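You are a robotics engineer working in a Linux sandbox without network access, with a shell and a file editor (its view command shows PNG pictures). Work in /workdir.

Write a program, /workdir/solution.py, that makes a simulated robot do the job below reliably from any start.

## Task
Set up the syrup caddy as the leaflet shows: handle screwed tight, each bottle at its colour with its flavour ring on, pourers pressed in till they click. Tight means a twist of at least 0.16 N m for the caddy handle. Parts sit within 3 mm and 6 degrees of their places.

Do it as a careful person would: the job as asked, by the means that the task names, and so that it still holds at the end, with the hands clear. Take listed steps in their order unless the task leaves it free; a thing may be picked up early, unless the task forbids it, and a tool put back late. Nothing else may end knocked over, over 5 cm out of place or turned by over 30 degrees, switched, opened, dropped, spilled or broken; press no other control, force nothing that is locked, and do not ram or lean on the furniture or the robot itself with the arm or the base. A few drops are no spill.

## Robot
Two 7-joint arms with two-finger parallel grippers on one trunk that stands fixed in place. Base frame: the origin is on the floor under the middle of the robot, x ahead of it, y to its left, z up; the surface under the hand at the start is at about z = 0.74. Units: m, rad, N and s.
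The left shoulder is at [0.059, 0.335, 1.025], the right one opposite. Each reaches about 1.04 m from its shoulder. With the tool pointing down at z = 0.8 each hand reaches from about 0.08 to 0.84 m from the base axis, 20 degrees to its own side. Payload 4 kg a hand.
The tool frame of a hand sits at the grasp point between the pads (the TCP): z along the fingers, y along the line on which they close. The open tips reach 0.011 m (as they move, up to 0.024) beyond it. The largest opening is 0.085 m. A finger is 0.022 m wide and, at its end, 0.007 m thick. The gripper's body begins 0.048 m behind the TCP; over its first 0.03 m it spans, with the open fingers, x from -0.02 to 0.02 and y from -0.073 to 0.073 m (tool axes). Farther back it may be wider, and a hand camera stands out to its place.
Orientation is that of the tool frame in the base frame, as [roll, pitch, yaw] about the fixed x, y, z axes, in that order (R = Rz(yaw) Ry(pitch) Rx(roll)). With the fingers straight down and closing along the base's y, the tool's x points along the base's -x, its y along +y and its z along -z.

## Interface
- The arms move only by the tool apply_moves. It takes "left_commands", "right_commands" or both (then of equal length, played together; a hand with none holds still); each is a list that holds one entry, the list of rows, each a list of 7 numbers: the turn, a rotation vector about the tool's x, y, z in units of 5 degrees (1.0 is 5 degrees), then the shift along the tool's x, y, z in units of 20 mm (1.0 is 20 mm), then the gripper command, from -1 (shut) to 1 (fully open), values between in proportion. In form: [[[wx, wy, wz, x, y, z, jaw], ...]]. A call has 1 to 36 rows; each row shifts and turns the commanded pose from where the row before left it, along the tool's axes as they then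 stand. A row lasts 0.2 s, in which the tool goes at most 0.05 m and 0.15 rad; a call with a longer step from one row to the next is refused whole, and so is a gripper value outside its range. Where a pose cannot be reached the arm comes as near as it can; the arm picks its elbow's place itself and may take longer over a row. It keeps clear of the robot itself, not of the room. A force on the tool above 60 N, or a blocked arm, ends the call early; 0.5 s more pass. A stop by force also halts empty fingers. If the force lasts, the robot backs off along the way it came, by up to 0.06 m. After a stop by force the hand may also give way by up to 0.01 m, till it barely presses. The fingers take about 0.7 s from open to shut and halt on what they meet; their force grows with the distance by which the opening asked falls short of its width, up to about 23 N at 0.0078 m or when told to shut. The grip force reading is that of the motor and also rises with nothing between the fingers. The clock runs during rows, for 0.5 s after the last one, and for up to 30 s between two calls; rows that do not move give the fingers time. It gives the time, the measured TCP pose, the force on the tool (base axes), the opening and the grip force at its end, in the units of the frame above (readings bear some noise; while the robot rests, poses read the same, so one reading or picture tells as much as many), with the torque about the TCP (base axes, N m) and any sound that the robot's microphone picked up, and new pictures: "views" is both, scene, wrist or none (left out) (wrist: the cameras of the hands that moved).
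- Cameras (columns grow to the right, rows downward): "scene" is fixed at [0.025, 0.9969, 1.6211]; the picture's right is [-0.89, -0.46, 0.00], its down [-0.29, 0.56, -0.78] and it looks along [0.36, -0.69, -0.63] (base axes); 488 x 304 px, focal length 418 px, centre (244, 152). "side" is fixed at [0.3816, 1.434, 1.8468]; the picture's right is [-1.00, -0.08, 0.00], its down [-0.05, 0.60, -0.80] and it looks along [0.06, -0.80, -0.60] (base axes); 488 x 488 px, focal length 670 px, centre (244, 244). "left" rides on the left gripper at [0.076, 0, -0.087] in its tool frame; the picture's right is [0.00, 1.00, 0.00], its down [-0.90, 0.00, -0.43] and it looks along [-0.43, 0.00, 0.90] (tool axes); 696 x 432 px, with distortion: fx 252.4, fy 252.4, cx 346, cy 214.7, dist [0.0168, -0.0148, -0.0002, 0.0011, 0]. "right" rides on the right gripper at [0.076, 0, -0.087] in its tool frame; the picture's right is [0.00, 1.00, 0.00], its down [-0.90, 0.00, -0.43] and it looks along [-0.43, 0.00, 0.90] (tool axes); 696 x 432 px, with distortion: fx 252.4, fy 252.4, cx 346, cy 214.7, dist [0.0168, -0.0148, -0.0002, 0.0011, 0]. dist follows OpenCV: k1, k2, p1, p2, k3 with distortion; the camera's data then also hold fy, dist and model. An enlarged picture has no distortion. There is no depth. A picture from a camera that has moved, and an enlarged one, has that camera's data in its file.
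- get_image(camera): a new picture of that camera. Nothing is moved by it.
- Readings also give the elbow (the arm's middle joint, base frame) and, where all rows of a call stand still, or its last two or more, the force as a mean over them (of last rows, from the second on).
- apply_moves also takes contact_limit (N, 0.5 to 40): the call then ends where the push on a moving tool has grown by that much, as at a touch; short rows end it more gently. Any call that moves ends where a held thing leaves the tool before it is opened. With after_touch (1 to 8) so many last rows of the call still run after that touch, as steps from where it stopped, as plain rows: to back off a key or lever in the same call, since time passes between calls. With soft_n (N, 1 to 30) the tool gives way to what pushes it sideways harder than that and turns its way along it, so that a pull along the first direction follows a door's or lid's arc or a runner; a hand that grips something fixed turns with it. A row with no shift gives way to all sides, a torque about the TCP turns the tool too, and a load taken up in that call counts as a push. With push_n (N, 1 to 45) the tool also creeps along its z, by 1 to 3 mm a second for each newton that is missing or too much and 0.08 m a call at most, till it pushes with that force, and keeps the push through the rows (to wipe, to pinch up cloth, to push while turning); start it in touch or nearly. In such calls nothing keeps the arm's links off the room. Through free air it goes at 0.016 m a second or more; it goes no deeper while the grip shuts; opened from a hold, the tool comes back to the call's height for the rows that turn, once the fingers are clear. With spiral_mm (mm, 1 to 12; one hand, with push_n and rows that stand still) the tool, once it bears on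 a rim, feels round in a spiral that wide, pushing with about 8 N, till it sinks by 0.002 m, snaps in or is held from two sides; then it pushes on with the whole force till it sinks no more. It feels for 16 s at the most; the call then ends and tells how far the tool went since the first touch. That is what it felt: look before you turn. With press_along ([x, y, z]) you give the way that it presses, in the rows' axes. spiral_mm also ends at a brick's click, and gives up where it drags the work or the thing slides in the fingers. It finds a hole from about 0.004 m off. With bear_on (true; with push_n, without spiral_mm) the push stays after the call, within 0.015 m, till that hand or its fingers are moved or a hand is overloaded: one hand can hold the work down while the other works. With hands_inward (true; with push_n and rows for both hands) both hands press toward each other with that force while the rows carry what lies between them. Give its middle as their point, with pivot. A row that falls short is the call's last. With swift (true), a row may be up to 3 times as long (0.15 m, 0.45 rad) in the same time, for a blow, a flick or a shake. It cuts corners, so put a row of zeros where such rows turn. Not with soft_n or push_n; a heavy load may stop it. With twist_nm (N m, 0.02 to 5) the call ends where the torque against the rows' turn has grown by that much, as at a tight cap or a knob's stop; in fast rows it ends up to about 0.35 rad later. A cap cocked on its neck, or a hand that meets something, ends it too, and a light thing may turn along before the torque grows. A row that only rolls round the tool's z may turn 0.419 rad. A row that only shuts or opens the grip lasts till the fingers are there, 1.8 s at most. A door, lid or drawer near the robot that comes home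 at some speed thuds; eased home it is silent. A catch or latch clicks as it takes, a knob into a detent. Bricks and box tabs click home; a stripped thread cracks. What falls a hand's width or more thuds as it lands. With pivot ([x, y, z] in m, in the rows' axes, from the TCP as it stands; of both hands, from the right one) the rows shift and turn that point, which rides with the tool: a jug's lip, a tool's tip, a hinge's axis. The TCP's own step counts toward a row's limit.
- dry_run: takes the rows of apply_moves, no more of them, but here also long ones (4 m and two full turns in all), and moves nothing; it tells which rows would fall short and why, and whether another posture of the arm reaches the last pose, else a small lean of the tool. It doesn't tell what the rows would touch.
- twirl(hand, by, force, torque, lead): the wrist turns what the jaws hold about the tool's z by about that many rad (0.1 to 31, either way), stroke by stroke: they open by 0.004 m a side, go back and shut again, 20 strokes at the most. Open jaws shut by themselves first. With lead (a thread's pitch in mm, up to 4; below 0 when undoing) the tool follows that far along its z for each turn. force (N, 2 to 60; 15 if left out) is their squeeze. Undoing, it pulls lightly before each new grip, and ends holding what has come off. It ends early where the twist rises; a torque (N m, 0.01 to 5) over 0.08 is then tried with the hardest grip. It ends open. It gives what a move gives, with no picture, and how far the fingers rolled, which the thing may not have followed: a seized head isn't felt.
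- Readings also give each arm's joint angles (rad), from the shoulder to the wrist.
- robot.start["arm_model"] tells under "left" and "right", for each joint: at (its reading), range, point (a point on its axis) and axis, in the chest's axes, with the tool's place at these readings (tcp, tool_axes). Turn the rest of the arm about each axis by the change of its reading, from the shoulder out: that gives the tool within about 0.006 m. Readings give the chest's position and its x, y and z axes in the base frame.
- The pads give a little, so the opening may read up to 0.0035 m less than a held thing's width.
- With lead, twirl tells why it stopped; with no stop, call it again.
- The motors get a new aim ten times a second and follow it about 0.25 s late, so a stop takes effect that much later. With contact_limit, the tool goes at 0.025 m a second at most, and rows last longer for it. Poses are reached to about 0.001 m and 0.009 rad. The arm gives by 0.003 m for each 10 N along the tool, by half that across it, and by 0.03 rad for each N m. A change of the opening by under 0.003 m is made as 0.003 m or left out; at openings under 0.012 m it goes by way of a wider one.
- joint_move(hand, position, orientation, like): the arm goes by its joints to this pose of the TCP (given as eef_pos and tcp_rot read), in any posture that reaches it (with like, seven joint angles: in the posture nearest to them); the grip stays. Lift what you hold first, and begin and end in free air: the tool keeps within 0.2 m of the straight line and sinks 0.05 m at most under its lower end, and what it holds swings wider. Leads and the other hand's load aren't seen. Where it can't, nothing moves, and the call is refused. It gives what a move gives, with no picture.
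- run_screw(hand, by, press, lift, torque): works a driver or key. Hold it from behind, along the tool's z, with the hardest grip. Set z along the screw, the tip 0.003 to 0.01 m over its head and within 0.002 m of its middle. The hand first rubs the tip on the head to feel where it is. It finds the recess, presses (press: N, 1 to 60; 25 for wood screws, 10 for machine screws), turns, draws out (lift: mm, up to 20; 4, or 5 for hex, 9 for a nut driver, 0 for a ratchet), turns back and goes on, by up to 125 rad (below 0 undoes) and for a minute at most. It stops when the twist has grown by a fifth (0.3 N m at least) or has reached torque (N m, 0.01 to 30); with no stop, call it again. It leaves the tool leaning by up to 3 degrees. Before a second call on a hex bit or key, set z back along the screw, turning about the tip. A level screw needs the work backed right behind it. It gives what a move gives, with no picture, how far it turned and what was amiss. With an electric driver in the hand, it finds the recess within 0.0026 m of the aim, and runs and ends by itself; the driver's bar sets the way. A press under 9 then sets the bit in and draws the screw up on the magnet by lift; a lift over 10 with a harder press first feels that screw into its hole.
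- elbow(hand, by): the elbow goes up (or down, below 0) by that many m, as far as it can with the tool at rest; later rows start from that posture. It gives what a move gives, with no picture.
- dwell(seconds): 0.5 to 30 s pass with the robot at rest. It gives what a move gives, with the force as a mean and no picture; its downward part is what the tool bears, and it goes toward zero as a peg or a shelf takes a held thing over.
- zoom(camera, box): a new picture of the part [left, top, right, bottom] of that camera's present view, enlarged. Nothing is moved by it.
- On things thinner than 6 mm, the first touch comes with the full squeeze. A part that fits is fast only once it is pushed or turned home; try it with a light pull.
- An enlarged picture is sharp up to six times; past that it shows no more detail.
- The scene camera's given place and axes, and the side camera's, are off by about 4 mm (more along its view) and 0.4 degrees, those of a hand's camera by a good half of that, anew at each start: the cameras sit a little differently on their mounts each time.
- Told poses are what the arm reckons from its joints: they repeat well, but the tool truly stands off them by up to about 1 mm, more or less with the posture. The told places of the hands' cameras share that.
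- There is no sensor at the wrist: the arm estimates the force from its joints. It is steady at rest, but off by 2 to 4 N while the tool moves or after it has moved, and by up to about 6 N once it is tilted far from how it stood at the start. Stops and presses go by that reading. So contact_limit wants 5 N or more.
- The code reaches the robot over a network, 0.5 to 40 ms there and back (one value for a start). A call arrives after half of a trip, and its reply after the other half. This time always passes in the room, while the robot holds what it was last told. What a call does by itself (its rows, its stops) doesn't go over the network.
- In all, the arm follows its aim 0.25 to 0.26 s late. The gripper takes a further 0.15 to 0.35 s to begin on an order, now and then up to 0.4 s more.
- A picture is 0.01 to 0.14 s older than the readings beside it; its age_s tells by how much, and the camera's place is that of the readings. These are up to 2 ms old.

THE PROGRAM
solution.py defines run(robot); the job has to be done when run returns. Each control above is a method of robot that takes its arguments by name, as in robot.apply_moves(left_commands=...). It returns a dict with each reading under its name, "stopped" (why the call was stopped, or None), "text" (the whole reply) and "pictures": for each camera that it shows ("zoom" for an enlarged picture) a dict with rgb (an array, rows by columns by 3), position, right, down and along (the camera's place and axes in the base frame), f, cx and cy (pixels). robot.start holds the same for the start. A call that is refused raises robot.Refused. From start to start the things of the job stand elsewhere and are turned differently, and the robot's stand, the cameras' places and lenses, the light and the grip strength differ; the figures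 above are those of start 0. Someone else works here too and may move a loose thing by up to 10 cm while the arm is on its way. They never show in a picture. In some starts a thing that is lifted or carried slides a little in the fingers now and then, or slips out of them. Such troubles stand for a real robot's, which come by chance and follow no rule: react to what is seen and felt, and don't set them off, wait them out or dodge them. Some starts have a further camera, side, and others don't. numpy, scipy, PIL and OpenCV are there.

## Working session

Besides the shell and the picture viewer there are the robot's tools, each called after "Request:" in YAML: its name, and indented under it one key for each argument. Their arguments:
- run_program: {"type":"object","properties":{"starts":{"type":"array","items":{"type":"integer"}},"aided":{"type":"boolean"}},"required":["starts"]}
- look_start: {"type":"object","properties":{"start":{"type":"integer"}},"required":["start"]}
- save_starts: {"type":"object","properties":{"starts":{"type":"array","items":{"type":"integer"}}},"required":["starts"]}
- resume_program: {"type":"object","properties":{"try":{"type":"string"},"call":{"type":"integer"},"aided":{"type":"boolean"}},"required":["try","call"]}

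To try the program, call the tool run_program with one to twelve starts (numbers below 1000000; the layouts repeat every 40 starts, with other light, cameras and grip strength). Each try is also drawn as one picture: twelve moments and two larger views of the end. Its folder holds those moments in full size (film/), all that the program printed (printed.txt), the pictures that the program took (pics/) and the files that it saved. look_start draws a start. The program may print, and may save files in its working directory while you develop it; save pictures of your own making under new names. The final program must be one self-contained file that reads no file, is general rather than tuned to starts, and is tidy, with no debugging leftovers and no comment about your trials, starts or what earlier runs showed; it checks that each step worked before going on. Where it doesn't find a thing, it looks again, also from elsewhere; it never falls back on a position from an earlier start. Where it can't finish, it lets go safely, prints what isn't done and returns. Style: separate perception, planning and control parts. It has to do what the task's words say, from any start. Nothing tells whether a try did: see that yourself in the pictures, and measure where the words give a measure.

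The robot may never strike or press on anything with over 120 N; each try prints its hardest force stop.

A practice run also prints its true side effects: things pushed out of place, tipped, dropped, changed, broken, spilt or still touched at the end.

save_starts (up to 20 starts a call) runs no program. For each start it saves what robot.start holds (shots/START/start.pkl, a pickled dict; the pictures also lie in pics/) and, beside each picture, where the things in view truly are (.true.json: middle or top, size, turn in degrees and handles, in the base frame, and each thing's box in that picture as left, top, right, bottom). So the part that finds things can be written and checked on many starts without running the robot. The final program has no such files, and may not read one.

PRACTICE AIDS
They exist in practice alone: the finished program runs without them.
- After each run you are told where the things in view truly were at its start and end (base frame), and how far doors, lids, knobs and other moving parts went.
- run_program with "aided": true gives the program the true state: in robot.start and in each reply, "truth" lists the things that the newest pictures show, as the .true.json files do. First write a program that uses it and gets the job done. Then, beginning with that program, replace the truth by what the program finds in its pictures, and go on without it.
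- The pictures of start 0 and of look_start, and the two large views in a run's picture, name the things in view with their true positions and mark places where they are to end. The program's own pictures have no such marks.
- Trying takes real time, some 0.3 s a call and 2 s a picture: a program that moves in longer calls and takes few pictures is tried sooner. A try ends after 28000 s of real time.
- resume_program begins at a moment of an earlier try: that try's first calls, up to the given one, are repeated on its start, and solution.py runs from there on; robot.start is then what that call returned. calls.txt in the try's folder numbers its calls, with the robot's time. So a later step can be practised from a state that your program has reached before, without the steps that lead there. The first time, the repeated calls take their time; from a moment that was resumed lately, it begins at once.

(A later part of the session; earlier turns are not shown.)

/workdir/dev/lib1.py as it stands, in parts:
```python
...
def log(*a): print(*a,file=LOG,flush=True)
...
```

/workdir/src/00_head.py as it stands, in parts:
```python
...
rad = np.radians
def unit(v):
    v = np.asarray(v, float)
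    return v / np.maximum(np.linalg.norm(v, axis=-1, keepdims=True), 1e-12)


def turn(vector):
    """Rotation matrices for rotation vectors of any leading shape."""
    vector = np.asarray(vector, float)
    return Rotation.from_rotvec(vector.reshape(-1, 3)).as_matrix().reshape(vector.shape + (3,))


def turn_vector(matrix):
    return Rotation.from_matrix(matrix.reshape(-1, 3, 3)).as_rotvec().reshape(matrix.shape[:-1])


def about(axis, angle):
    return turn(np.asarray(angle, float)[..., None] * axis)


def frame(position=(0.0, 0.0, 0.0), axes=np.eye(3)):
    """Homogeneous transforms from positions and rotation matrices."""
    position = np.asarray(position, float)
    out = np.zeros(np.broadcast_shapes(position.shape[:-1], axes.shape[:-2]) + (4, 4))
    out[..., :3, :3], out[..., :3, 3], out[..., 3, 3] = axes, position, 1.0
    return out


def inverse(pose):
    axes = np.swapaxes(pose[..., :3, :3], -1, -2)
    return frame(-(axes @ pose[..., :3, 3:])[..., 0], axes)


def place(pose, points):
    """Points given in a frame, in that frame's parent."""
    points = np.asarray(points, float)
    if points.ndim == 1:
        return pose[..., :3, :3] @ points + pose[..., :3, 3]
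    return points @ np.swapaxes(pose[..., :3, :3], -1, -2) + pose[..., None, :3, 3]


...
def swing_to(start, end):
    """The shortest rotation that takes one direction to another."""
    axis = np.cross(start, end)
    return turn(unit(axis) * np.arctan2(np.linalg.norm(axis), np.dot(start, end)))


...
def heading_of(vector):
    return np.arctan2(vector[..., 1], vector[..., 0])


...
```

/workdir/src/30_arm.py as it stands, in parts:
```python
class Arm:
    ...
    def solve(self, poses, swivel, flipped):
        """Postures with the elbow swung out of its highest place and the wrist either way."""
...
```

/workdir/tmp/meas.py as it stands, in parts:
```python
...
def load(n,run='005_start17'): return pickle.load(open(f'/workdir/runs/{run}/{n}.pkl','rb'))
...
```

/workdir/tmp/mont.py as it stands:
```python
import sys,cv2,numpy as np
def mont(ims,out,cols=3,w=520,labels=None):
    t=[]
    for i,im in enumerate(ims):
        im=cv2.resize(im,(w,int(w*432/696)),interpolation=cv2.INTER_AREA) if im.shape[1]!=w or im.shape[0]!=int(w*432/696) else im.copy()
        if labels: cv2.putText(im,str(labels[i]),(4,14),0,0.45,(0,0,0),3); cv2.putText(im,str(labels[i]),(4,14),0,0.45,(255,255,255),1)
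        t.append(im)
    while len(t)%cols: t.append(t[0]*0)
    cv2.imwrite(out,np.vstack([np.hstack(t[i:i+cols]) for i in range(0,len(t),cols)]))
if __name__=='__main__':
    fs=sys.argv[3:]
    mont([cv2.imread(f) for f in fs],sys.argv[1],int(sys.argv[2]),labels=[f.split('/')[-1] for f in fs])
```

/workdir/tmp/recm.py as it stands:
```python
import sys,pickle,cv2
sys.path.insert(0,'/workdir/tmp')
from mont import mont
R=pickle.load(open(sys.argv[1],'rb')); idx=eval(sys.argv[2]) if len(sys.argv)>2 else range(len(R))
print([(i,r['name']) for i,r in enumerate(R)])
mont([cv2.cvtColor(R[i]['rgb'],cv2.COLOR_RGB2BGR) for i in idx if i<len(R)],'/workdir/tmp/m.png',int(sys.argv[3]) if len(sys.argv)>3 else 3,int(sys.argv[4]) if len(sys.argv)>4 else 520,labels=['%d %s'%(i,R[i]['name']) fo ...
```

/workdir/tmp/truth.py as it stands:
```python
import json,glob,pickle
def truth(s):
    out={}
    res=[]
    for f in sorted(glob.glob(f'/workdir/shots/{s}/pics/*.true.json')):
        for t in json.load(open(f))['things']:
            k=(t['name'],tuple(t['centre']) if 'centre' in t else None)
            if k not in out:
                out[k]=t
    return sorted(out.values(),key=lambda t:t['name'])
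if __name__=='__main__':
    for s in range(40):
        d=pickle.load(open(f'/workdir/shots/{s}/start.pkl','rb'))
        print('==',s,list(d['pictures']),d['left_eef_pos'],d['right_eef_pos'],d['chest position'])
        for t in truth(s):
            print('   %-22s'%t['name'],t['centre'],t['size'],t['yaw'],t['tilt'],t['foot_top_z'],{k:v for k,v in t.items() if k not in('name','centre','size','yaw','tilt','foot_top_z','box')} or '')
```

View /workdir/tmp/m.png

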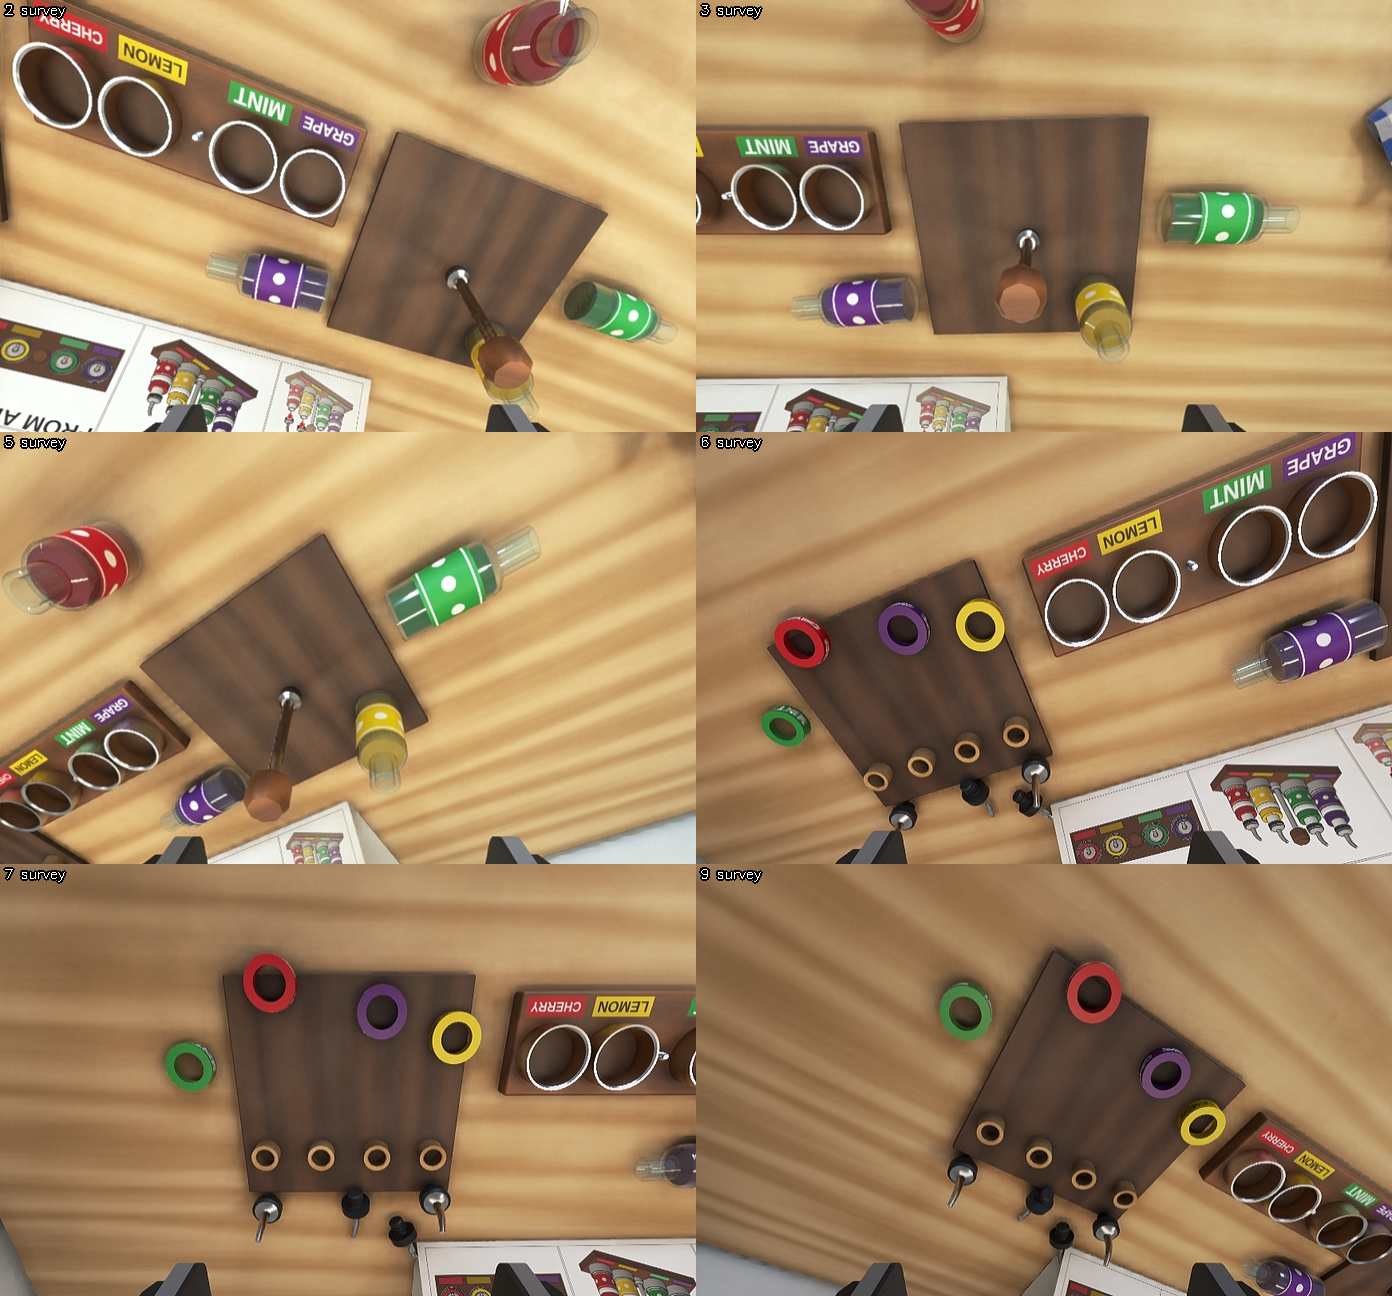

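```bash
cd /workdir; cat > src/10_shapes.py <<'E'


class Solid:
    """A union of boxes and of (hollow) cones, each with a paint.

    A size is (half x, half y, half z, unused) for a box and (bottom radius, top radius,
    half height, bore radius) for a cone.  A style says which outlines a block shows: "full",
    "sides" (no rims), "line" (one bright thin circle) or "none".
    """

    def __init__(self, frames, sizes, cones, paints, styles):
        self.frames, self.sizes = np.asarray(frames, float), np.asarray(sizes, float)
        self.cones, self.paints, self.styles = np.asarray(cones), np.asarray(paints), np.asarray(styles)
        self.fields = self.frames, self.sizes, self.cones, self.paints, self.styles
        self.centres = self.frames[:, :3, 3]
        self.bounds = np.linalg.norm(self.sizes[:, :3], axis=1)

    @staticmethod
    def union(solids):
        return Solid(*(np.concatenate(column) for column in zip(*(s.fields for s in solids))))

    def at(self, pose):
        return Solid(pose @ self.frames, *self.fields[1:])

    def only(self, chosen):
        return Solid(*(column[chosen] for column in self.fields))

    def _local(self, points):
        return (points - self.centres[:, None]) @ self.frames[:, :3, :3]

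    def _distances(self, x, y, z):
        a, b, half, bore = self.sizes.T[:, :, None]
        cones, radius = self.cones[:, None], np.sqrt(x * x + y * y)
        wall = (a + b) / 2 + (b - a) / 2 * np.clip(z / half, -1, 1)
        u = np.where(cones, radius - wall, np.abs(x) - a)
        v = np.where(cones, bore - radius, np.abs(y) - b)
        w = np.abs(z) - half
        outside = np.sqrt(np.maximum(u, 0) ** 2 + np.maximum(v, 0) ** 2 + np.maximum(w, 0) ** 2)
        return outside + np.minimum(np.maximum(np.maximum(u, v), w), 0)

    def distances(self, points):
        """Signed distances, blocks by points."""
        return self._distances(*np.moveaxis(self._local(points), -1, 0))

    def first_hits(self, eye, rays):
        """For unit rays from an eye: how far they get, and the paint that they meet."""
        if not len(self.sizes):
            return np.full(len(rays), np.inf), np.full(len(rays), "")
        ox, oy, oz = np.moveaxis(self._local(eye[None]), -1, 0)
        dx, dy, dz = np.moveaxis(rays @ self.frames[:, :3, :3] + 1e-12, -1, 0)
        a, b, half, bore = self.sizes.T[:, :, None]
        slope, reach = (b - a) / (2 * half), []
        for radius, growth, origin, step, size in (((a + b) / 2 + slope * oz, slope * dz, ox, dx, a),
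                                                   (bore, 0.0, oy, dy, b)):
            p = dx * dx + dy * dy - growth * growth + 1e-15
            q = ox * dx + oy * dy - radius * growth
            root = np.sqrt(np.maximum(q * q - p * (ox * ox + oy * oy - radius * radius), 0))
            reach += [np.where(self.cones[:, None], (s * root - q) / p, (s * size - origin) / step)
                      for s in (-1, 1)]
        reach = np.array(reach + [(s * half - oz) / dz for s in (-1, 1)])
        met = (self._distances(ox + reach * dx, oy + reach * dy, oz + reach * dz) < 1e-6) & (reach > 0)
        reach = np.where(met, reach, np.inf).min(0)
        return reach.min(0), np.where(np.isfinite(reach.min(0)), self.paints[reach.argmin(0)], "")

    def surface(self, spacing):
        """Points on the outer faces."""
        found = []
        for pose, (a, b, half, _), is_cone in zip(self.frames, self.sizes, self.cones):
            if is_cone:
                angles = np.linspace(0, 2 * np.pi, max(6, int(7 * max(a, b) / spacing)), endpoint=False)
                z, angles = (g.ravel() for g in np.meshgrid(spread(half, spacing), angles))
                radius = (a + b) / 2 + (b - a) / 2 * z / half
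                points = np.c_[radius * np.cos(angles), radius * np.sin(angles), z]
            else:
                points = np.array(list(itertools.product(*(spread(s, spacing) for s in (a, b, half)))))
                points = points[np.isclose(np.abs(points), (a, b, half)).any(1)]
            found.append(place(pose, points))
        return np.concatenate(found)


def spread(half, spacing):
    return np.linspace(-half, half, max(2, int(round(2 * half / spacing)) + 1))


def box(xs, ys, zs, paint, style="full"):
    corners = np.array([xs, ys, zs], float)
    return Solid([frame(corners.mean(1))], [[*np.ptp(corners, axis=1) / 2, 0]], [False], [paint], [style])


def rod(start, end, radii, paint, style="full", bore=-1.0):
    line = np.subtract(end, start)
    pose = frame(np.add(start, end) / 2, swing_to(Z, unit(line)))
    sizes = [*np.broadcast_to(radii, 2), np.linalg.norm(line) / 2, bore]
    return Solid([pose], [sizes], [True], [paint], [style])


def cone(low, high, radii, paint, style="full", bore=-1.0, at=(0.0, 0.0)):
    return rod((*at, low), (*at, high), radii, paint, style, bore)


class Model:
    """The shape of a thing, the paint by which it is told, and samples of its outlines."""

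    def __init__(self, blocks, tone, spacing, middle=0.0):
        self.solid, self.tone, self.middle = Solid.union(blocks), tone, np.array([0.0, 0.0, middle])
        self.skin = self.solid.surface(2 * spacing)
        self.radius = np.linalg.norm(self.skin - self.middle, axis=1).max()
        edges, sides = [], []
        for index, (pose, size, is_cone, _, style) in enumerate(zip(*self.solid.fields)):
            if style in ("full", "line"):
                lines = self._circles(size, style, spacing) if is_cone else self._box_edges(size, spacing)
                edges += [(*place(pose, point), *pose[:3, :3] @ way, index) for point, way in lines]
            if is_cone and style in ("full", "sides"):
                sides += [(index, z, side) for z in self._between(size[2], spacing) for side in (-1, 1)]
        self.edges, self.sides = np.array(edges), np.array(sides).reshape(-1, 3)

    @staticmethod
    def _between(half, spacing):
        steps = spread(half, spacing)
        return (steps[1:] + steps[:-1]) / 2

    @staticmethod
    def _circles(size, style, spacing):
        a, b, half, bore = size
        circles = [(a, 0.0)] if style == "line" else [(a, -half), (b, half), (bore, -half), (bore, half)]
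        for radius, z in circles:
            for angle in np.arange(0.1, 2 * np.pi, spacing / radius) if radius > 0 else ():
                way = np.array([np.cos(angle), np.sin(angle), 0.0])
                yield radius * way + z * Z, np.cross(Z, way)

    def _box_edges(self, size, spacing):
        for axis, u, v in itertools.product(range(3), (-1, 1), (-1, 1)):
            for along in self._between(size[axis], spacing) if size[axis] > spacing / 4 else ():
                point = np.roll([along, u * size[(axis + 1) % 3], v * size[(axis + 2) % 3]], axis)
                yield point, np.eye(3)[axis]

    def outline(self, eye):
        """Points, directions and blocks of the outlines for an eye, all in the model's frame."""
        index, z, side = self.sides[:, 0].astype(int), self.sides[:, 1], self.sides[:, 2]
        poses, (a, b, half, _) = self.solid.frames[index], self.solid.sizes[index].T
        local, slope = place(inverse(poses), eye), (b - a) / (2 * half)
        cosine = ((a + b) / 2 + slope * local[:, 2]) / (np.hypot(local[:, 0], local[:, 1]) + 1e-9)
        angle = heading_of(local) + side * np.arccos(np.clip(cosine, -1, 1))
        out = np.c_[np.cos(angle), np.sin(angle), 0 * angle]
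        points = out * ((a + b) / 2 + slope * z)[:, None] + z[:, None] * Z
        points, ways = ((poses[:, :3, :3] @ v[..., None])[..., 0] for v in (points, out * slope[:, None] + Z))
        rows = np.r_[self.edges, np.c_[points + poses[:, :3, 3], ways, index][np.abs(cosine) < 1]]
        return rows[:, :3], rows[:, 3:6], rows[:, 6].astype(int)
E
cat > src/11_things.py <<'E'


# ======================================================================================
# The things of the job (lengths in m; a part's frame is at its foot, z along its axis)
# ======================================================================================

FLAVOURS = ("grape", "mint", "lemon", "cherry")
CUP_PLACES = (0.096, 0.040, -0.040, -0.096)
CUP_FLOOR, CUP_RIM, STUD_TOP = 0.020, 0.044, 0.032
BOTTLE_TOP, RING_SEAT, STEM = 0.116, 0.0825, 0.017
BOARD_TOP = 0.011
HOLDERS = [(0.055, y) for y in (-0.081, -0.027, 0.027, 0.081)]
SPOUT = [(0.0, 0.0, 0.034), (0.0, 0.0, 0.048), (-0.003, 0.0, 0.057), (-0.012, 0.0, 0.071)]


def bottle_model(flavour):
    return Model([cone(0.0, 0.080, 0.022, "glass"),
                  cone(0.080, 0.088, (0.022, 0.0122), "glass", "sides"),
                  cone(0.088, BOTTLE_TOP, 0.0122, "glass"),
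                  cone(0.003, 0.078, 0.0195, flavour),
                  cone(0.0254, 0.070, 0.0223, flavour),
                  cone(0.0275, 0.0285, 0.0224, flavour, "line"),
                  cone(0.0670, 0.0680, 0.0224, flavour, "line")], flavour, 0.004, 0.048)


def ring_model(flavour):
    return Model([cone(0.0, 0.015, 0.0205, flavour, bore=0.013)], flavour, 0.0025, 0.0075)


def pourer_model(with_tip):
    radii = (0.004, 0.0037, 0.0034, 0.003)
    spout = [rod(SPOUT[i], SPOUT[i + 1], radii[i:i + 2], "steel", "sides") for i in range(3 if with_tip else 1)]
    return Model([cone(0.0, STEM, 0.0073, "black"),
                  cone(STEM, 0.029, 0.015, "black"),
                  cone(0.029, 0.034, (0.0125, 0.005), "steel")] + spout, "black", 0.002, 0.023)


def caddy_model():
    """Its frame is on the table under the stud; the labels lie toward -x."""
    blocks = [box((-0.0495, 0.0365), (-0.126, 0.126), (0.0, 0.0185), "wood"),
              cone(0.0185, STUD_TOP, 0.003, "steel")]
    for y in CUP_PLACES:
        blocks += [cone(0.0185, CUP_RIM, 0.0256, "steel", "none", 0.0228, (0.0, y)),
                   cone(CUP_RIM, CUP_RIM + 0.0001, 0.0248, "steel", "line", 0.0245, (0.0, y)),
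                   box((-0.045, -0.030), (y - 0.0237, y + 0.0237), (0.0185, 0.0187), "label")]
    return Model(blocks, "label", 0.005, 0.03)


def board_model(with_holders):
    fittings = [cone(BOARD_TOP, 0.029, 0.0125, "tan", bore=0.0085, at=at) for at in HOLDERS]
    fittings = fittings if with_holders else [cone(BOARD_TOP, 0.025, 0.0025, "steel", "none")]
    return Model([box((-0.1, 0.1), (-0.105, 0.105), (0.0, BOARD_TOP), "wood")] + fittings, "wood", 0.008)


def leaflet_model():
    """Its frame is at the middle of its lower edge; it leans back on a prop."""
    sheet = box((0.0, 0.002), (-0.21, 0.21), (0.0, 0.297), "white").at(frame(axes=about(Y, rad(27))))
    return Model([sheet, box((0.02, 0.19), (-0.21, 0.21), (0.0, 0.03), "white", "none")], "white", 0.012)


BOTTLES = {flavour: bottle_model(flavour) for flavour in FLAVOURS}
RINGS = {flavour: ring_model(flavour) for flavour in FLAVOURS}
POURER, POURER_BODY = pourer_model(True), pourer_model(False)
HANDLE = Model([cone(0.0, 0.0105, 0.011, "steel"),
                cone(0.0105, 0.015, (0.011, 0.007), "steel", "sides"),
                cone(0.015, 0.126, 0.005, "steel", "sides"),
                cone(0.126, 0.132, (0.011, 0.0155), "brown", "sides"),
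                cone(0.132, 0.153, 0.0155, "brown", "sides"),
                cone(0.153, 0.160, (0.0155, 0.011), "brown")], "brown", 0.003, 0.143)
CADDY, LEAFLET = caddy_model(), leaflet_model()
BOTTLE_BOARD, POURER_BOARD = board_model(False), board_model(True)


@dataclass(eq=False)
class Thing:
    """A thing on the table, and how well its model matched the pictures (0 to 1)."""

    model: Model
    pose: np.ndarray
    match: float = 0.0

    @property
    def solid(self):
        return self.model.solid.at(self.pose)

    @property
    def middle(self):
        return place(self.pose, self.model.middle)


def tip_depth(opening):
    """How far the finger tips reach beyond the TCP."""
    return np.sqrt(0.05715**2 - (opening / 2 - 0.0053) ** 2) - 0.03238


def finger_blocks(opening):
    """Pads, finger backs and their links, in the tool frame."""
    half, tip, blocks = opening / 2, tip_depth(opening), []
    for side in (-1, 1):
        blocks += [box((-0.011, 0.011), side * np.array([half, half + 0.007]), (tip - 0.0375, tip), "black"),
                   box((-0.008, 0.008), side * np.array([half + 0.007, half + 0.0135]),
                       (tip - 0.04, tip - 0.005), "black", "none"),
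                   box((-0.0195, 0.0195), side * np.array([half, half + 0.032]),
                       (tip - 0.056, tip - 0.038), "black", "none")]
    return blocks
E
python3 tmp/recm.py runs/012_start51/recs.pkl "[4,8,12,13,14,15]" 2 696 >/dev/null
```

```text
(no output)
```

View /workdir/tmp/m.png

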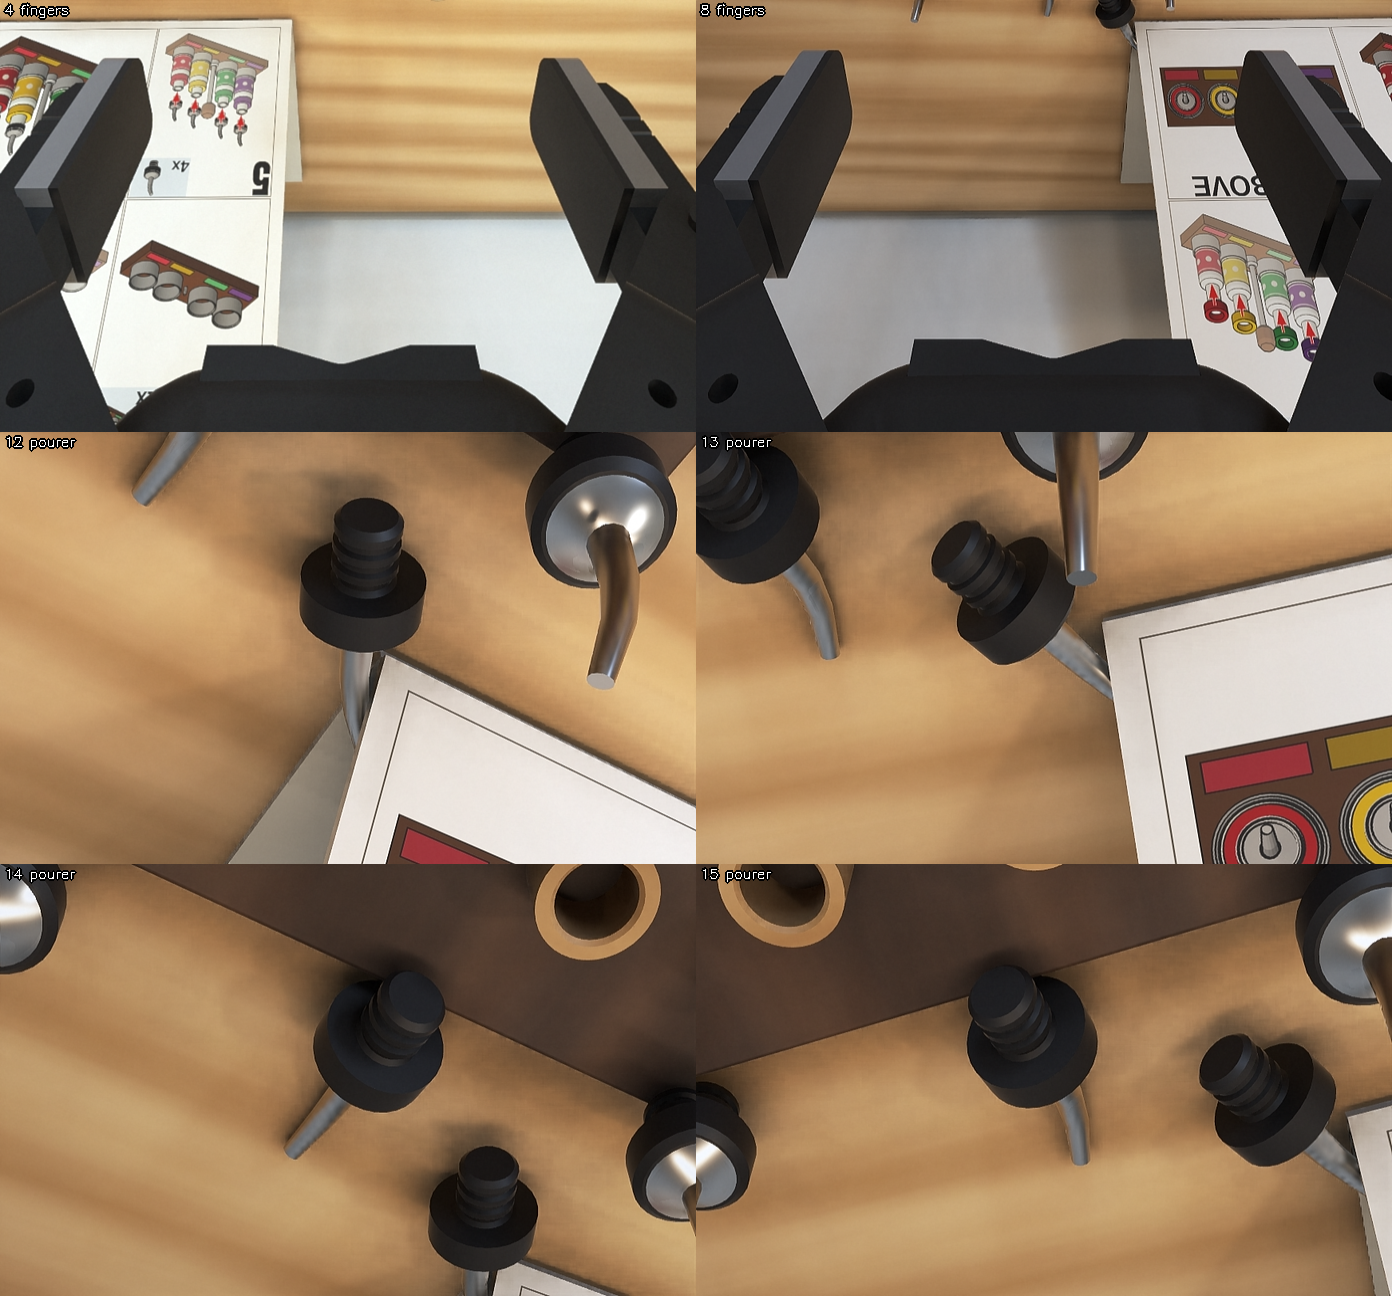

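```bash
cd /workdir; cat > src/20_view.py <<'E'


# ======================================================================================
# Perception
# ======================================================================================

TABLE_COLOUR = np.array([0.855, 0.69, 0.463])


def ramp(value, zero, one):
    return np.clip((value - zero) / (one - zero), 0, 1)


def white_balance(rgb):
    """Channel gains that give the table top, which fills most of the picture, its own colour."""
    pixels = rgb[::3, ::3].reshape(-1, 3) / 255 + 0.01
    warm = pixels[(pixels[:, 0] > 1.3 * pixels[:, 2]) & (pixels[:, 0] < 1.5 * pixels[:, 1])]
    if len(warm) < 500:
        return np.ones(3)
    return TABLE_COLOUR / np.median(warm[warm[:, 1] > 0.75 * np.percentile(warm[:, 1], 80)], axis=0)


def tone_map(colour, tone):
    """For each pixel, from 0 to 1, how surely it has the named paint."""
    if tone == "label":
        return np.max([tone_map(colour, flavour) for flavour in FLAVOURS], axis=0)
    r, g, b = np.moveaxis(np.log(colour + 0.03), -1, 0)
    top = colour.max(-1)
    if tone == "cherry":
        return ramp(r - np.maximum(g, b) - 0.6 * np.maximum(g - b, 0), 0.4, 0.62)
    if tone == "mint":
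        return ramp(g - np.maximum(r, b), 0.06, 0.25)
    if tone == "grape":
        return ramp(np.minimum(r, b) - g, 0.06, 0.24) * ramp(b - r, -0.35, -0.1)
    if tone == "lemon":
        return ramp(g - b - 1.5 * np.abs(r - g), 0.28, 0.55)
    if tone == "black":
        return ramp(top, 0.38, 0.26) * ramp(np.ptp(colour, axis=-1), 0.10, 0.05)
    if tone == "wood":
        return ramp(colour[..., 1], 0.47, 0.38) * ramp(r - b, 0.1, 0.25) * ramp(r - g, 0.8, 0.6)
    if tone == "brown":
        return ramp(r - g, 0.33, 0.45) * ramp(g - b, 0.1, 0.25)
    return ramp(colour.min(-1), 0.5, 0.62) * ramp(r - b, 0.38, 0.25)


class View:
    """One picture as a pinhole view with balanced colours."""

    def __init__(self, picture, gain, mount=np.eye(4), hand=None):
        rgb, self.focal = picture["rgb"], picture["f"]
        self.centre = np.array([picture["cx"], picture["cy"]]) - 0.5
        if "dist" in picture:
            matrix = np.array([[self.focal, 0, self.centre[0]], [0, self.focal, self.centre[1]], [0, 0, 1]])
            rgb = cv2.undistort(rgb, matrix, np.array(picture["dist"]))
        self.colour = (rgb * (gain / 255)).astype(np.float32)
        self.size = np.array(rgb.shape[1::-1])
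        self.pose = frame(picture["position"], np.array([picture[k] for k in ("right", "down", "along")]).T) @ mount
        self.eye, self.hand, self._layers = self.pose[:3, 3], hand, {}

    def project(self, points):
        local = (points - self.eye) @ self.pose[:3, :3]
        return self.centre + self.focal * local[..., :2] / np.maximum(local[..., 2:], 1e-3)

    def sees(self, points, border=3):
        pixels = self.project(points)
        return ((pixels > border) & (pixels < self.size - 1 - border)).all(-1)

    def scale(self, point):
        """Pixels per metre at a point."""
        return self.focal / max((point - self.eye) @ self.pose[:3, 2], 0.02)

    def sample(self, tone, blur, pixels):
        """Red, green, blue and tone at the pixels, after blurring by about so many pixels."""
        level = max(-1, int(round(np.log2(blur))))
        if tone not in self._layers:
            smooth = cv2.GaussianBlur(self.colour, (0, 0), 0.7)
            self._layers[tone] = {None: np.dstack([self.colour, tone_map(smooth, tone)]).astype(np.float32)}
        layers = self._layers[tone]
        if level not in layers:
            layers[level] = cv2.GaussianBlur(layers[None], (0, 0), 2.0**level)
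        grid = np.ascontiguousarray(pixels.reshape(-1, pixels.shape[-2], 2), np.float32)
        values = cv2.remap(layers[level], grid, None, cv2.INTER_LINEAR, borderMode=cv2.BORDER_REPLICATE)
        return values.reshape(pixels.shape[:-1] + (4,))


class Probes:
    """The visible outline points of a model in one view, and what should show at each."""

    def __init__(self, model, pose, view, around=None, stride=1):
        points, ways, blocks = (a[::stride] for a in model.outline(place(inverse(pose), view.eye)))
        self.model, self.view = model, view
        world = place(pose, points)
        rays = unit(world - view.eye)
        across = unit(np.cross(ways @ pose[:3, :3].T, rays))
        solid = Solid.union([model.solid.at(pose)] + self._nearby(place(pose, model.middle), around))
        reach, paints = solid.only(solid.paints != "glass").first_hits(
            view.eye, unit(np.r_[world - 3e-4 * across, world + 3e-4 * across] - view.eye))
        reach, paints = reach.reshape(2, -1), paints.reshape(2, -1)
        seen = (reach.max(0) > np.linalg.norm(world - view.eye, axis=1) - 0.001) & view.sees(world)
        line, glass = model.solid.styles[blocks] == "line", model.solid.paints[blocks] == "glass"
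        sign = ((paints[0] == model.tone) * 1.0 - (paints[1] == model.tone)) * ~line * ~glass
        crease = (paints[0] == paints[1]) & ~line
        weight = np.where(crease | glass, 0.3, np.where((sign != 0) | line, 1.0, 0.6))
        self.points, self.ways, self.blocks = points[seen], ways[seen], blocks[seen]
        self.sign, self.line, self.weight = sign[seen], line[seen], weight[seen]

    def _nearby(self, middle, around):
        solids = [s for s in (around, self.view.hand) if s is not None]
        ray = unit(middle - self.view.eye)
        return [s.only(np.linalg.norm(np.cross(s.centres - middle, ray), axis=1) < s.bounds + self.model.radius)
                for s in solids]

    def normals(self, pose):
        """World points, their pixels and the outline's normals in the picture."""
        world = place(pose, self.points)
        pixels = self.view.project(world)
        way = unit(self.view.project(world + 1e-4 * self.ways @ pose[:3, :3].T) - pixels)
        return world, pixels, np.c_[way[:, 1], -way[:, 0]]

    def responses(self, pixels, normals, width, sharp=False):
        """From 0 to 1, how well the picture agrees with each probe at the given pixels."""
        before, on, after = (self.view.sample(self.model.tone, width / 2, pixels + k * width * normals)
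                             for k in (-1, 0, 1))
        step = before - after
        contrast = np.sqrt((step[..., :3] ** 2).sum(-1))
        contrast = contrast / (contrast + (0.3 if sharp else 0.15))
        toned = self.sign * step[..., 3]
        if sharp:
            toned = contrast * ramp(toned, -0.3, 0.15)
        ridge = np.maximum((on - (before + after) / 2)[..., :3].mean(-1), 0)
        return np.where(self.line, ridge / (ridge + 0.08), np.where(self.sign != 0, toned, contrast))


def facing(views, point):
    return [view for view in views if view.sees(point, 6)]


def scan(model, pose, views, width, offsets=np.zeros((1, 3)), around=None, stride=1):
    """The match, from 0 to 1, of a model at a pose shifted by each of the offsets."""
    total, count = np.zeros(len(offsets)), 1e-9
    for view in views:
        probes = Probes(model, pose, view, around, stride)
        if len(probes.points):
            world, _, normals = probes.normals(pose)
            pixels = view.project(world + offsets[:, None])
            span = max(1.3, width * view.scale(world.mean(0)))
            total += probes.responses(pixels, normals, span) @ probes.weight
            count += probes.weight.sum()
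    return total / (count + 8.0 / stride)


def refine(model, pose, views, widths, spreads, around=None, prior=None):
    """Fit a pose to the pictures' edges, searching within ever smaller widths.

    The six spreads (m, rad; along the base axes, or a 6 x 6 covariance) say how far the pose
    may be from the prior one.  Each view may be a little off as a whole.
    """
    prior = pose if prior is None else prior
    stiffness = np.linalg.inv(spreads if np.ndim(spreads) == 2 else np.diag(np.square(spreads)))
    slack = np.zeros((len(views), 2))
    for width in widths:
        all_probes = [Probes(model, pose, view, around) for view in views]
        for _ in range(2):
            pivot = place(pose, model.middle)
            away = np.r_[pivot - place(prior, model.middle), turn_vector(pose[:3, :3] @ prior[:3, :3].T)]
            rows = [_edge_rows(p, pose, pivot, width, shift) for p, shift in zip(all_probes, slack)]
            step, slack = _solve_edges(rows, views, pivot, stiffness, away, slack)
            spin = turn(step[3:])
            pose = frame(pivot + step[:3] - spin @ pivot, spin) @ pose
    return pose


def _edge_rows(probes, pose, pivot, width, shift):
    """For each probe: how its pixel follows the pose, how far off the edge is, and its trust."""
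    view = probes.view
    if len(probes.points) < 5:
        return np.zeros((0, 8)), np.zeros(0), np.zeros(0), 1.0
    world, pixels, normals = probes.normals(pose)
    reach = max(2.0, width * view.scale(pivot))
    steps = np.linspace(-reach, reach, 15)
    line = pixels + shift + steps[:, None, None] * normals
    response = probes.responses(line, normals, max(1.2, reach / 3.5), sharp=True)
    best = np.clip((response * (1 - 0.35 * (steps / reach)[:, None] ** 2)).argmax(0), 1, 13)
    low, peak, high = (response[best + k, np.arange(len(best))] for k in (-1, 0, 1))
    fraction = np.clip((high - low) / np.maximum(2 * (2 * peak - low - high), 1e-6), -0.7, 0.7)
    miss = steps[best] + fraction * (steps[1] - steps[0])
    moves = np.stack([((view.project(world + 1e-4 * axis) - pixels) * normals).sum(1) / 1e-4 for axis in np.eye(3)], 1)
    trust = probes.weight * ramp(peak, 0.06, 0.4) * (peak + 0.02 > np.maximum(low, high))
    return np.c_[moves, np.cross(world - pivot, moves), normals], miss, trust, max(0.7, reach / 4)


def _solve_edges(rows, views, pivot, stiffness, away, slack):
    """A robust least-squares step for the pose and for each view's own shift."""
    size = 6 + slack.size
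    base, pull, blocks = np.zeros((size, size)), np.zeros(size), []
    base[:6, :6], pull[:6] = stiffness, -stiffness @ away
    for i, (view, (jacobian, miss, trust, noise)) in enumerate(zip(views, rows)):
        own = slice(6 + 2 * i, 8 + 2 * i)
        give = (0.002 * view.focal if len(views) > 1 else 0.01) ** -2
        base[own, own], pull[own] = give * np.eye(2), -give * slack[i]
        wide = np.zeros((len(miss), size))
        wide[:, :6], wide[:, own] = jacobian[:, :6], jacobian[:, 6:]
        blocks.append(np.c_[wide / noise, miss / noise, trust])
    table = np.concatenate(blocks)
    jacobian, miss, trust, step = table[:, :-2], table[:, -2], table[:, -1], np.zeros(size)
    for softness in (3.0, 1.5, 1.0, 1.0):
        weight = 0.25 * trust / (1 + ((miss - jacobian @ step) / softness) ** 2) ** 2
        step = np.linalg.solve(base + (jacobian.T * weight) @ jacobian, pull + (jacobian.T * weight) @ miss)
    return step[:6], slack + step[6:].reshape(-1, 2)
E
cat > dev/pv.py <<'E'
import glob,pickle,sys,time
sys.path.insert(0,'/workdir/tmp')
for _f in sorted(glob.glob('/workdir/src/*.py')): exec(compile(open(_f).read(),_f,'exec'))
from mont import mont
from truth import truth
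np.set_printoptions(precision=4,suppress=True,linewidth=200)
STARTS=[42,48,49,51,53,58,64,68,69,72,73,74]
def recs(s): return pickle.load(open(f'/workdir/runs/012_start{s}/recs.pkl','rb'))
def tcp(r,h=None):
    h=h or r['hand']; return frame(r['state'][h+'_eef_pos'],Rotation.from_euler('xyz',r['state'][h+'_tcp_rot']).as_matrix())
def draw(view,things,around=None,img=None,k=1):
    if img is None:
        img=cv2.cvtColor(np.clip(view.colour*255,0,255).astype(np.uint8),cv2.COLOR_RGB2BGR)
        if k!=1: img=cv2.resize(img,None,fx=k,fy=k,interpolation=cv2.INTER_CUBIC)
    for m,T in things:
        p=Probes(m,T,view,around)
        if not len(p.points): continue
        _,px,n=p.normals(T)
        for q,nn,s,l,w in zip(px,n,p.sign,p.line,p.weight):
            c=(255,0,255) if l else (0,255,0) if s else (255,255,0) if w>0.5 else (255,120,0)
            cv2.circle(img,tuple((((q+0.5)*k-0.5)*8).round().astype(int).tolist()),8,c,-1,cv2.LINE_AA,3)
    return img
E
cat > tmp/t2.py <<'E'
exec(open('/workdir/dev/pv.py').read())
ims=[]
for s in STARTS:
    R=recs(s); g={r['hand']:white_balance(r['rgb']) for r in R[:2]}
    print(s,g['left'],g['right'],[white_balance(r['rgb']).round(2) for r in R[2:10] if r['name']=='survey'][1::3])
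    r=R[6 if s%2 else 2]; v=View(r,g[r['hand']]); c=cv2.GaussianBlur(v.colour,(0,0),0.7)
    out=np.zeros_like(c)+0.55
    for t,col in (('wood',(.4,.3,.25)),('brown',(1,.5,0)),('white',(1,1,1)),('black',(0,0,0)),('cherry',(1,0,0)),('mint',(0,1,0)),('grape',(.6,0,1)),('lemon',(1,1,0))):
        m=tone_map(c,t)[...,None]; out=out*(1-m)+m*np.array(col)
    ims+=[(out[...,::-1]*255).astype(np.uint8)]
mont(ims,'/workdir/tmp/m.png',3,480)
E
python3 tmp/t2.py
```

```text
42 [0.9886 1.0138 1.0044] [1.0556 1.0693 0.9959] [array([1.04, 1.1 , 1.12]), array([1.13, 1.23, 1.24])]
48 [0.9101 0.9638 0.9959] [1.1382 1.0628 1.013 ] [array([0.9 , 0.96, 1.  ]), array([1.01, 0.99, 0.95])]
49 [0.9335 0.9138 0.8975] [0.8465 0.7871 0.779 ] [array([0.91, 0.91, 0.9 ]), array([0.85, 0.86, 0.87])]
51 [0.9416 0.8817 0.8521] [1.1382 1.1239 1.068 ] [array([1.06, 1.01, 1.  ]), array([1.26, 1.3 , 1.25])]
53 [0.9753 0.9966 0.9876] [0.9797 0.9586 0.8907] [array([1.11, 1.18, 1.19]), array([1.09, 1.23, 1.28])]
58 [0.9101 0.8519 0.8282] [1.0817 1.0628 1.0584] [array([1.  , 0.95, 0.95]), array([1.14, 1.18, 1.22])]
64 [0.9797 0.9799 0.9876] [1.0711 1.0023 0.9634] [array([1.  , 1.03, 1.05]), array([1.18, 1.18, 1.17])]
68 [1.1093 1.0628 1.049 ] [0.9375 0.9283 0.8775] [array([1.06, 1.04, 1.03]), array([1.04, 1.13, 1.19])]
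69 [0.8465 0.7766 0.7542] [1.0981 1.0824 1.0777] [array([0.85, 0.84, 0.81]), array([1.06, 1.11, 1.13])]
72 [0.9709 0.8998 0.8975] [0.9416 0.9091 0.9256] [array([0.99, 0.93, 0.94]), array([0.98, 0.99, 1.05])]
73 [1.0306 1.0377 1.0307] [0.9666 0.9332 0.9044] [array([1.04, 1.06, 1.04]), array([1.09, 1.15, 1.14])]
74 [0.8532 0.8239 0.779 ] [0.8667 0.8602 0.8112] [array([0.99, 0.99, 0.94]), array([1.01, 1.08, 1.06])]
```

View /workdir/tmp/m.png

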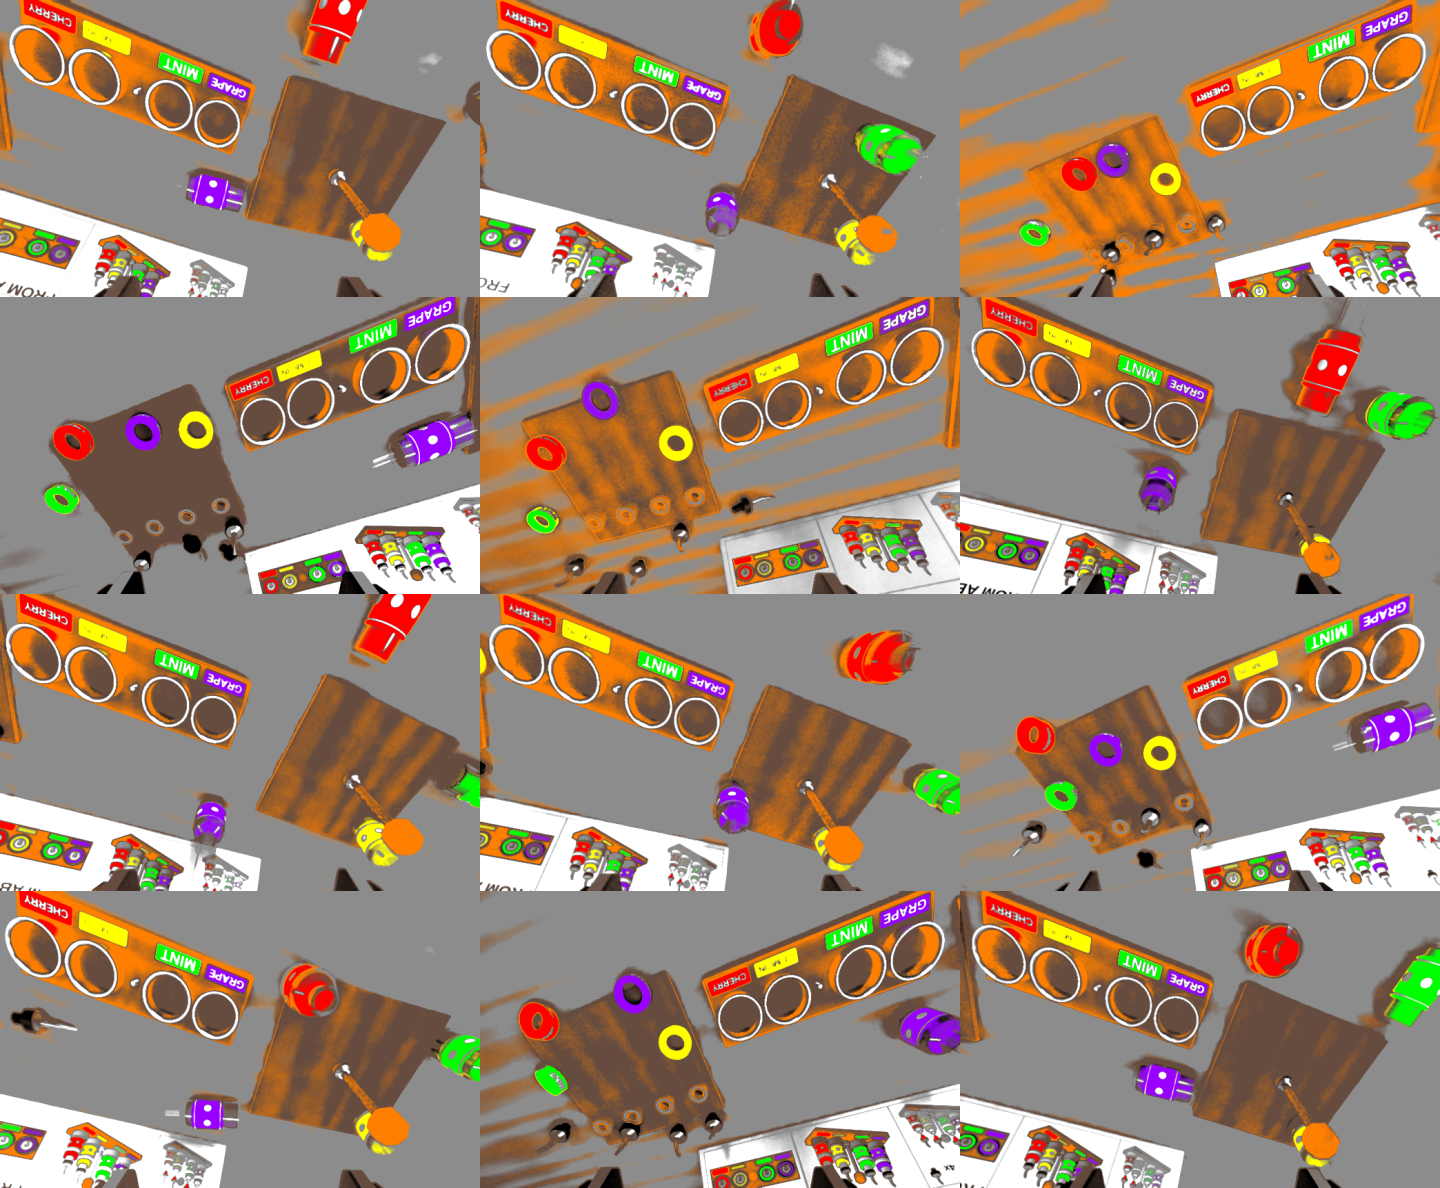

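```bash
cd /workdir; cat > tmp/t3.py <<'E'
exec(open('/workdir/dev/pv.py').read())
def gm(op):
    return Model(finger_blocks(op)+[box((-0.0195,0.0195),(-0.024,0.024),(-0.08,-0.048),'black')],'black',0.001,-0.01)
ims=[];D=[]
for s in STARTS:
    R=recs(s)
    for i in (4,8):
        r=R[i]; v=View(r,white_balance(R[i-1]['rgb'])); T=tcp(r); m=gm(0.085)
        t=time.time()
        P=refine(m,T,[v],[0.005,0.004,0.002,0.001,0.0005],[0.003]*3+[0.006]*3)
        d=inverse(T)@P; D.append(np.r_[d[:3,3]*1e3,np.degrees(turn_vector(d[:3,:3]))])
        if s==51: ims.append(draw(v,[(m,P)],k=2))
print(np.array(D).round(2)[:8]); print(np.mean(D,0),np.std(D,0),time.time()-t, r['state']['right_grip_width'])
cv2.imwrite('tmp/m.png',ims[0])
E
python3 tmp/t3.py
```

```text
[[ 1.33 -0.41 -2.   -0.21  0.11 -0.02]
 [-1.    1.6  -0.58  0.03  0.12  0.  ]
 [ 1.31 -2.84 -0.77  0.22  0.43 -0.24]
 [-0.87  0.25 -0.72  0.12 -0.05  0.13]
 [ 3.37  0.74 -3.   -0.11  0.06  0.12]
 [-3.34  3.71  3.79  0.15  0.13 -0.  ]
 [ 0.52  1.15  0.18 -0.23  0.01  0.06]
 [ 0.57  2.07 -1.47  0.04  0.21  0.04]]
[ 0.0792  0.474  -0.2892 -0.0281  0.1239  0.0314] [1.7623 1.73   2.2535 0.1466 0.1018 0.1165] 0.10405707359313965 0.0853
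```

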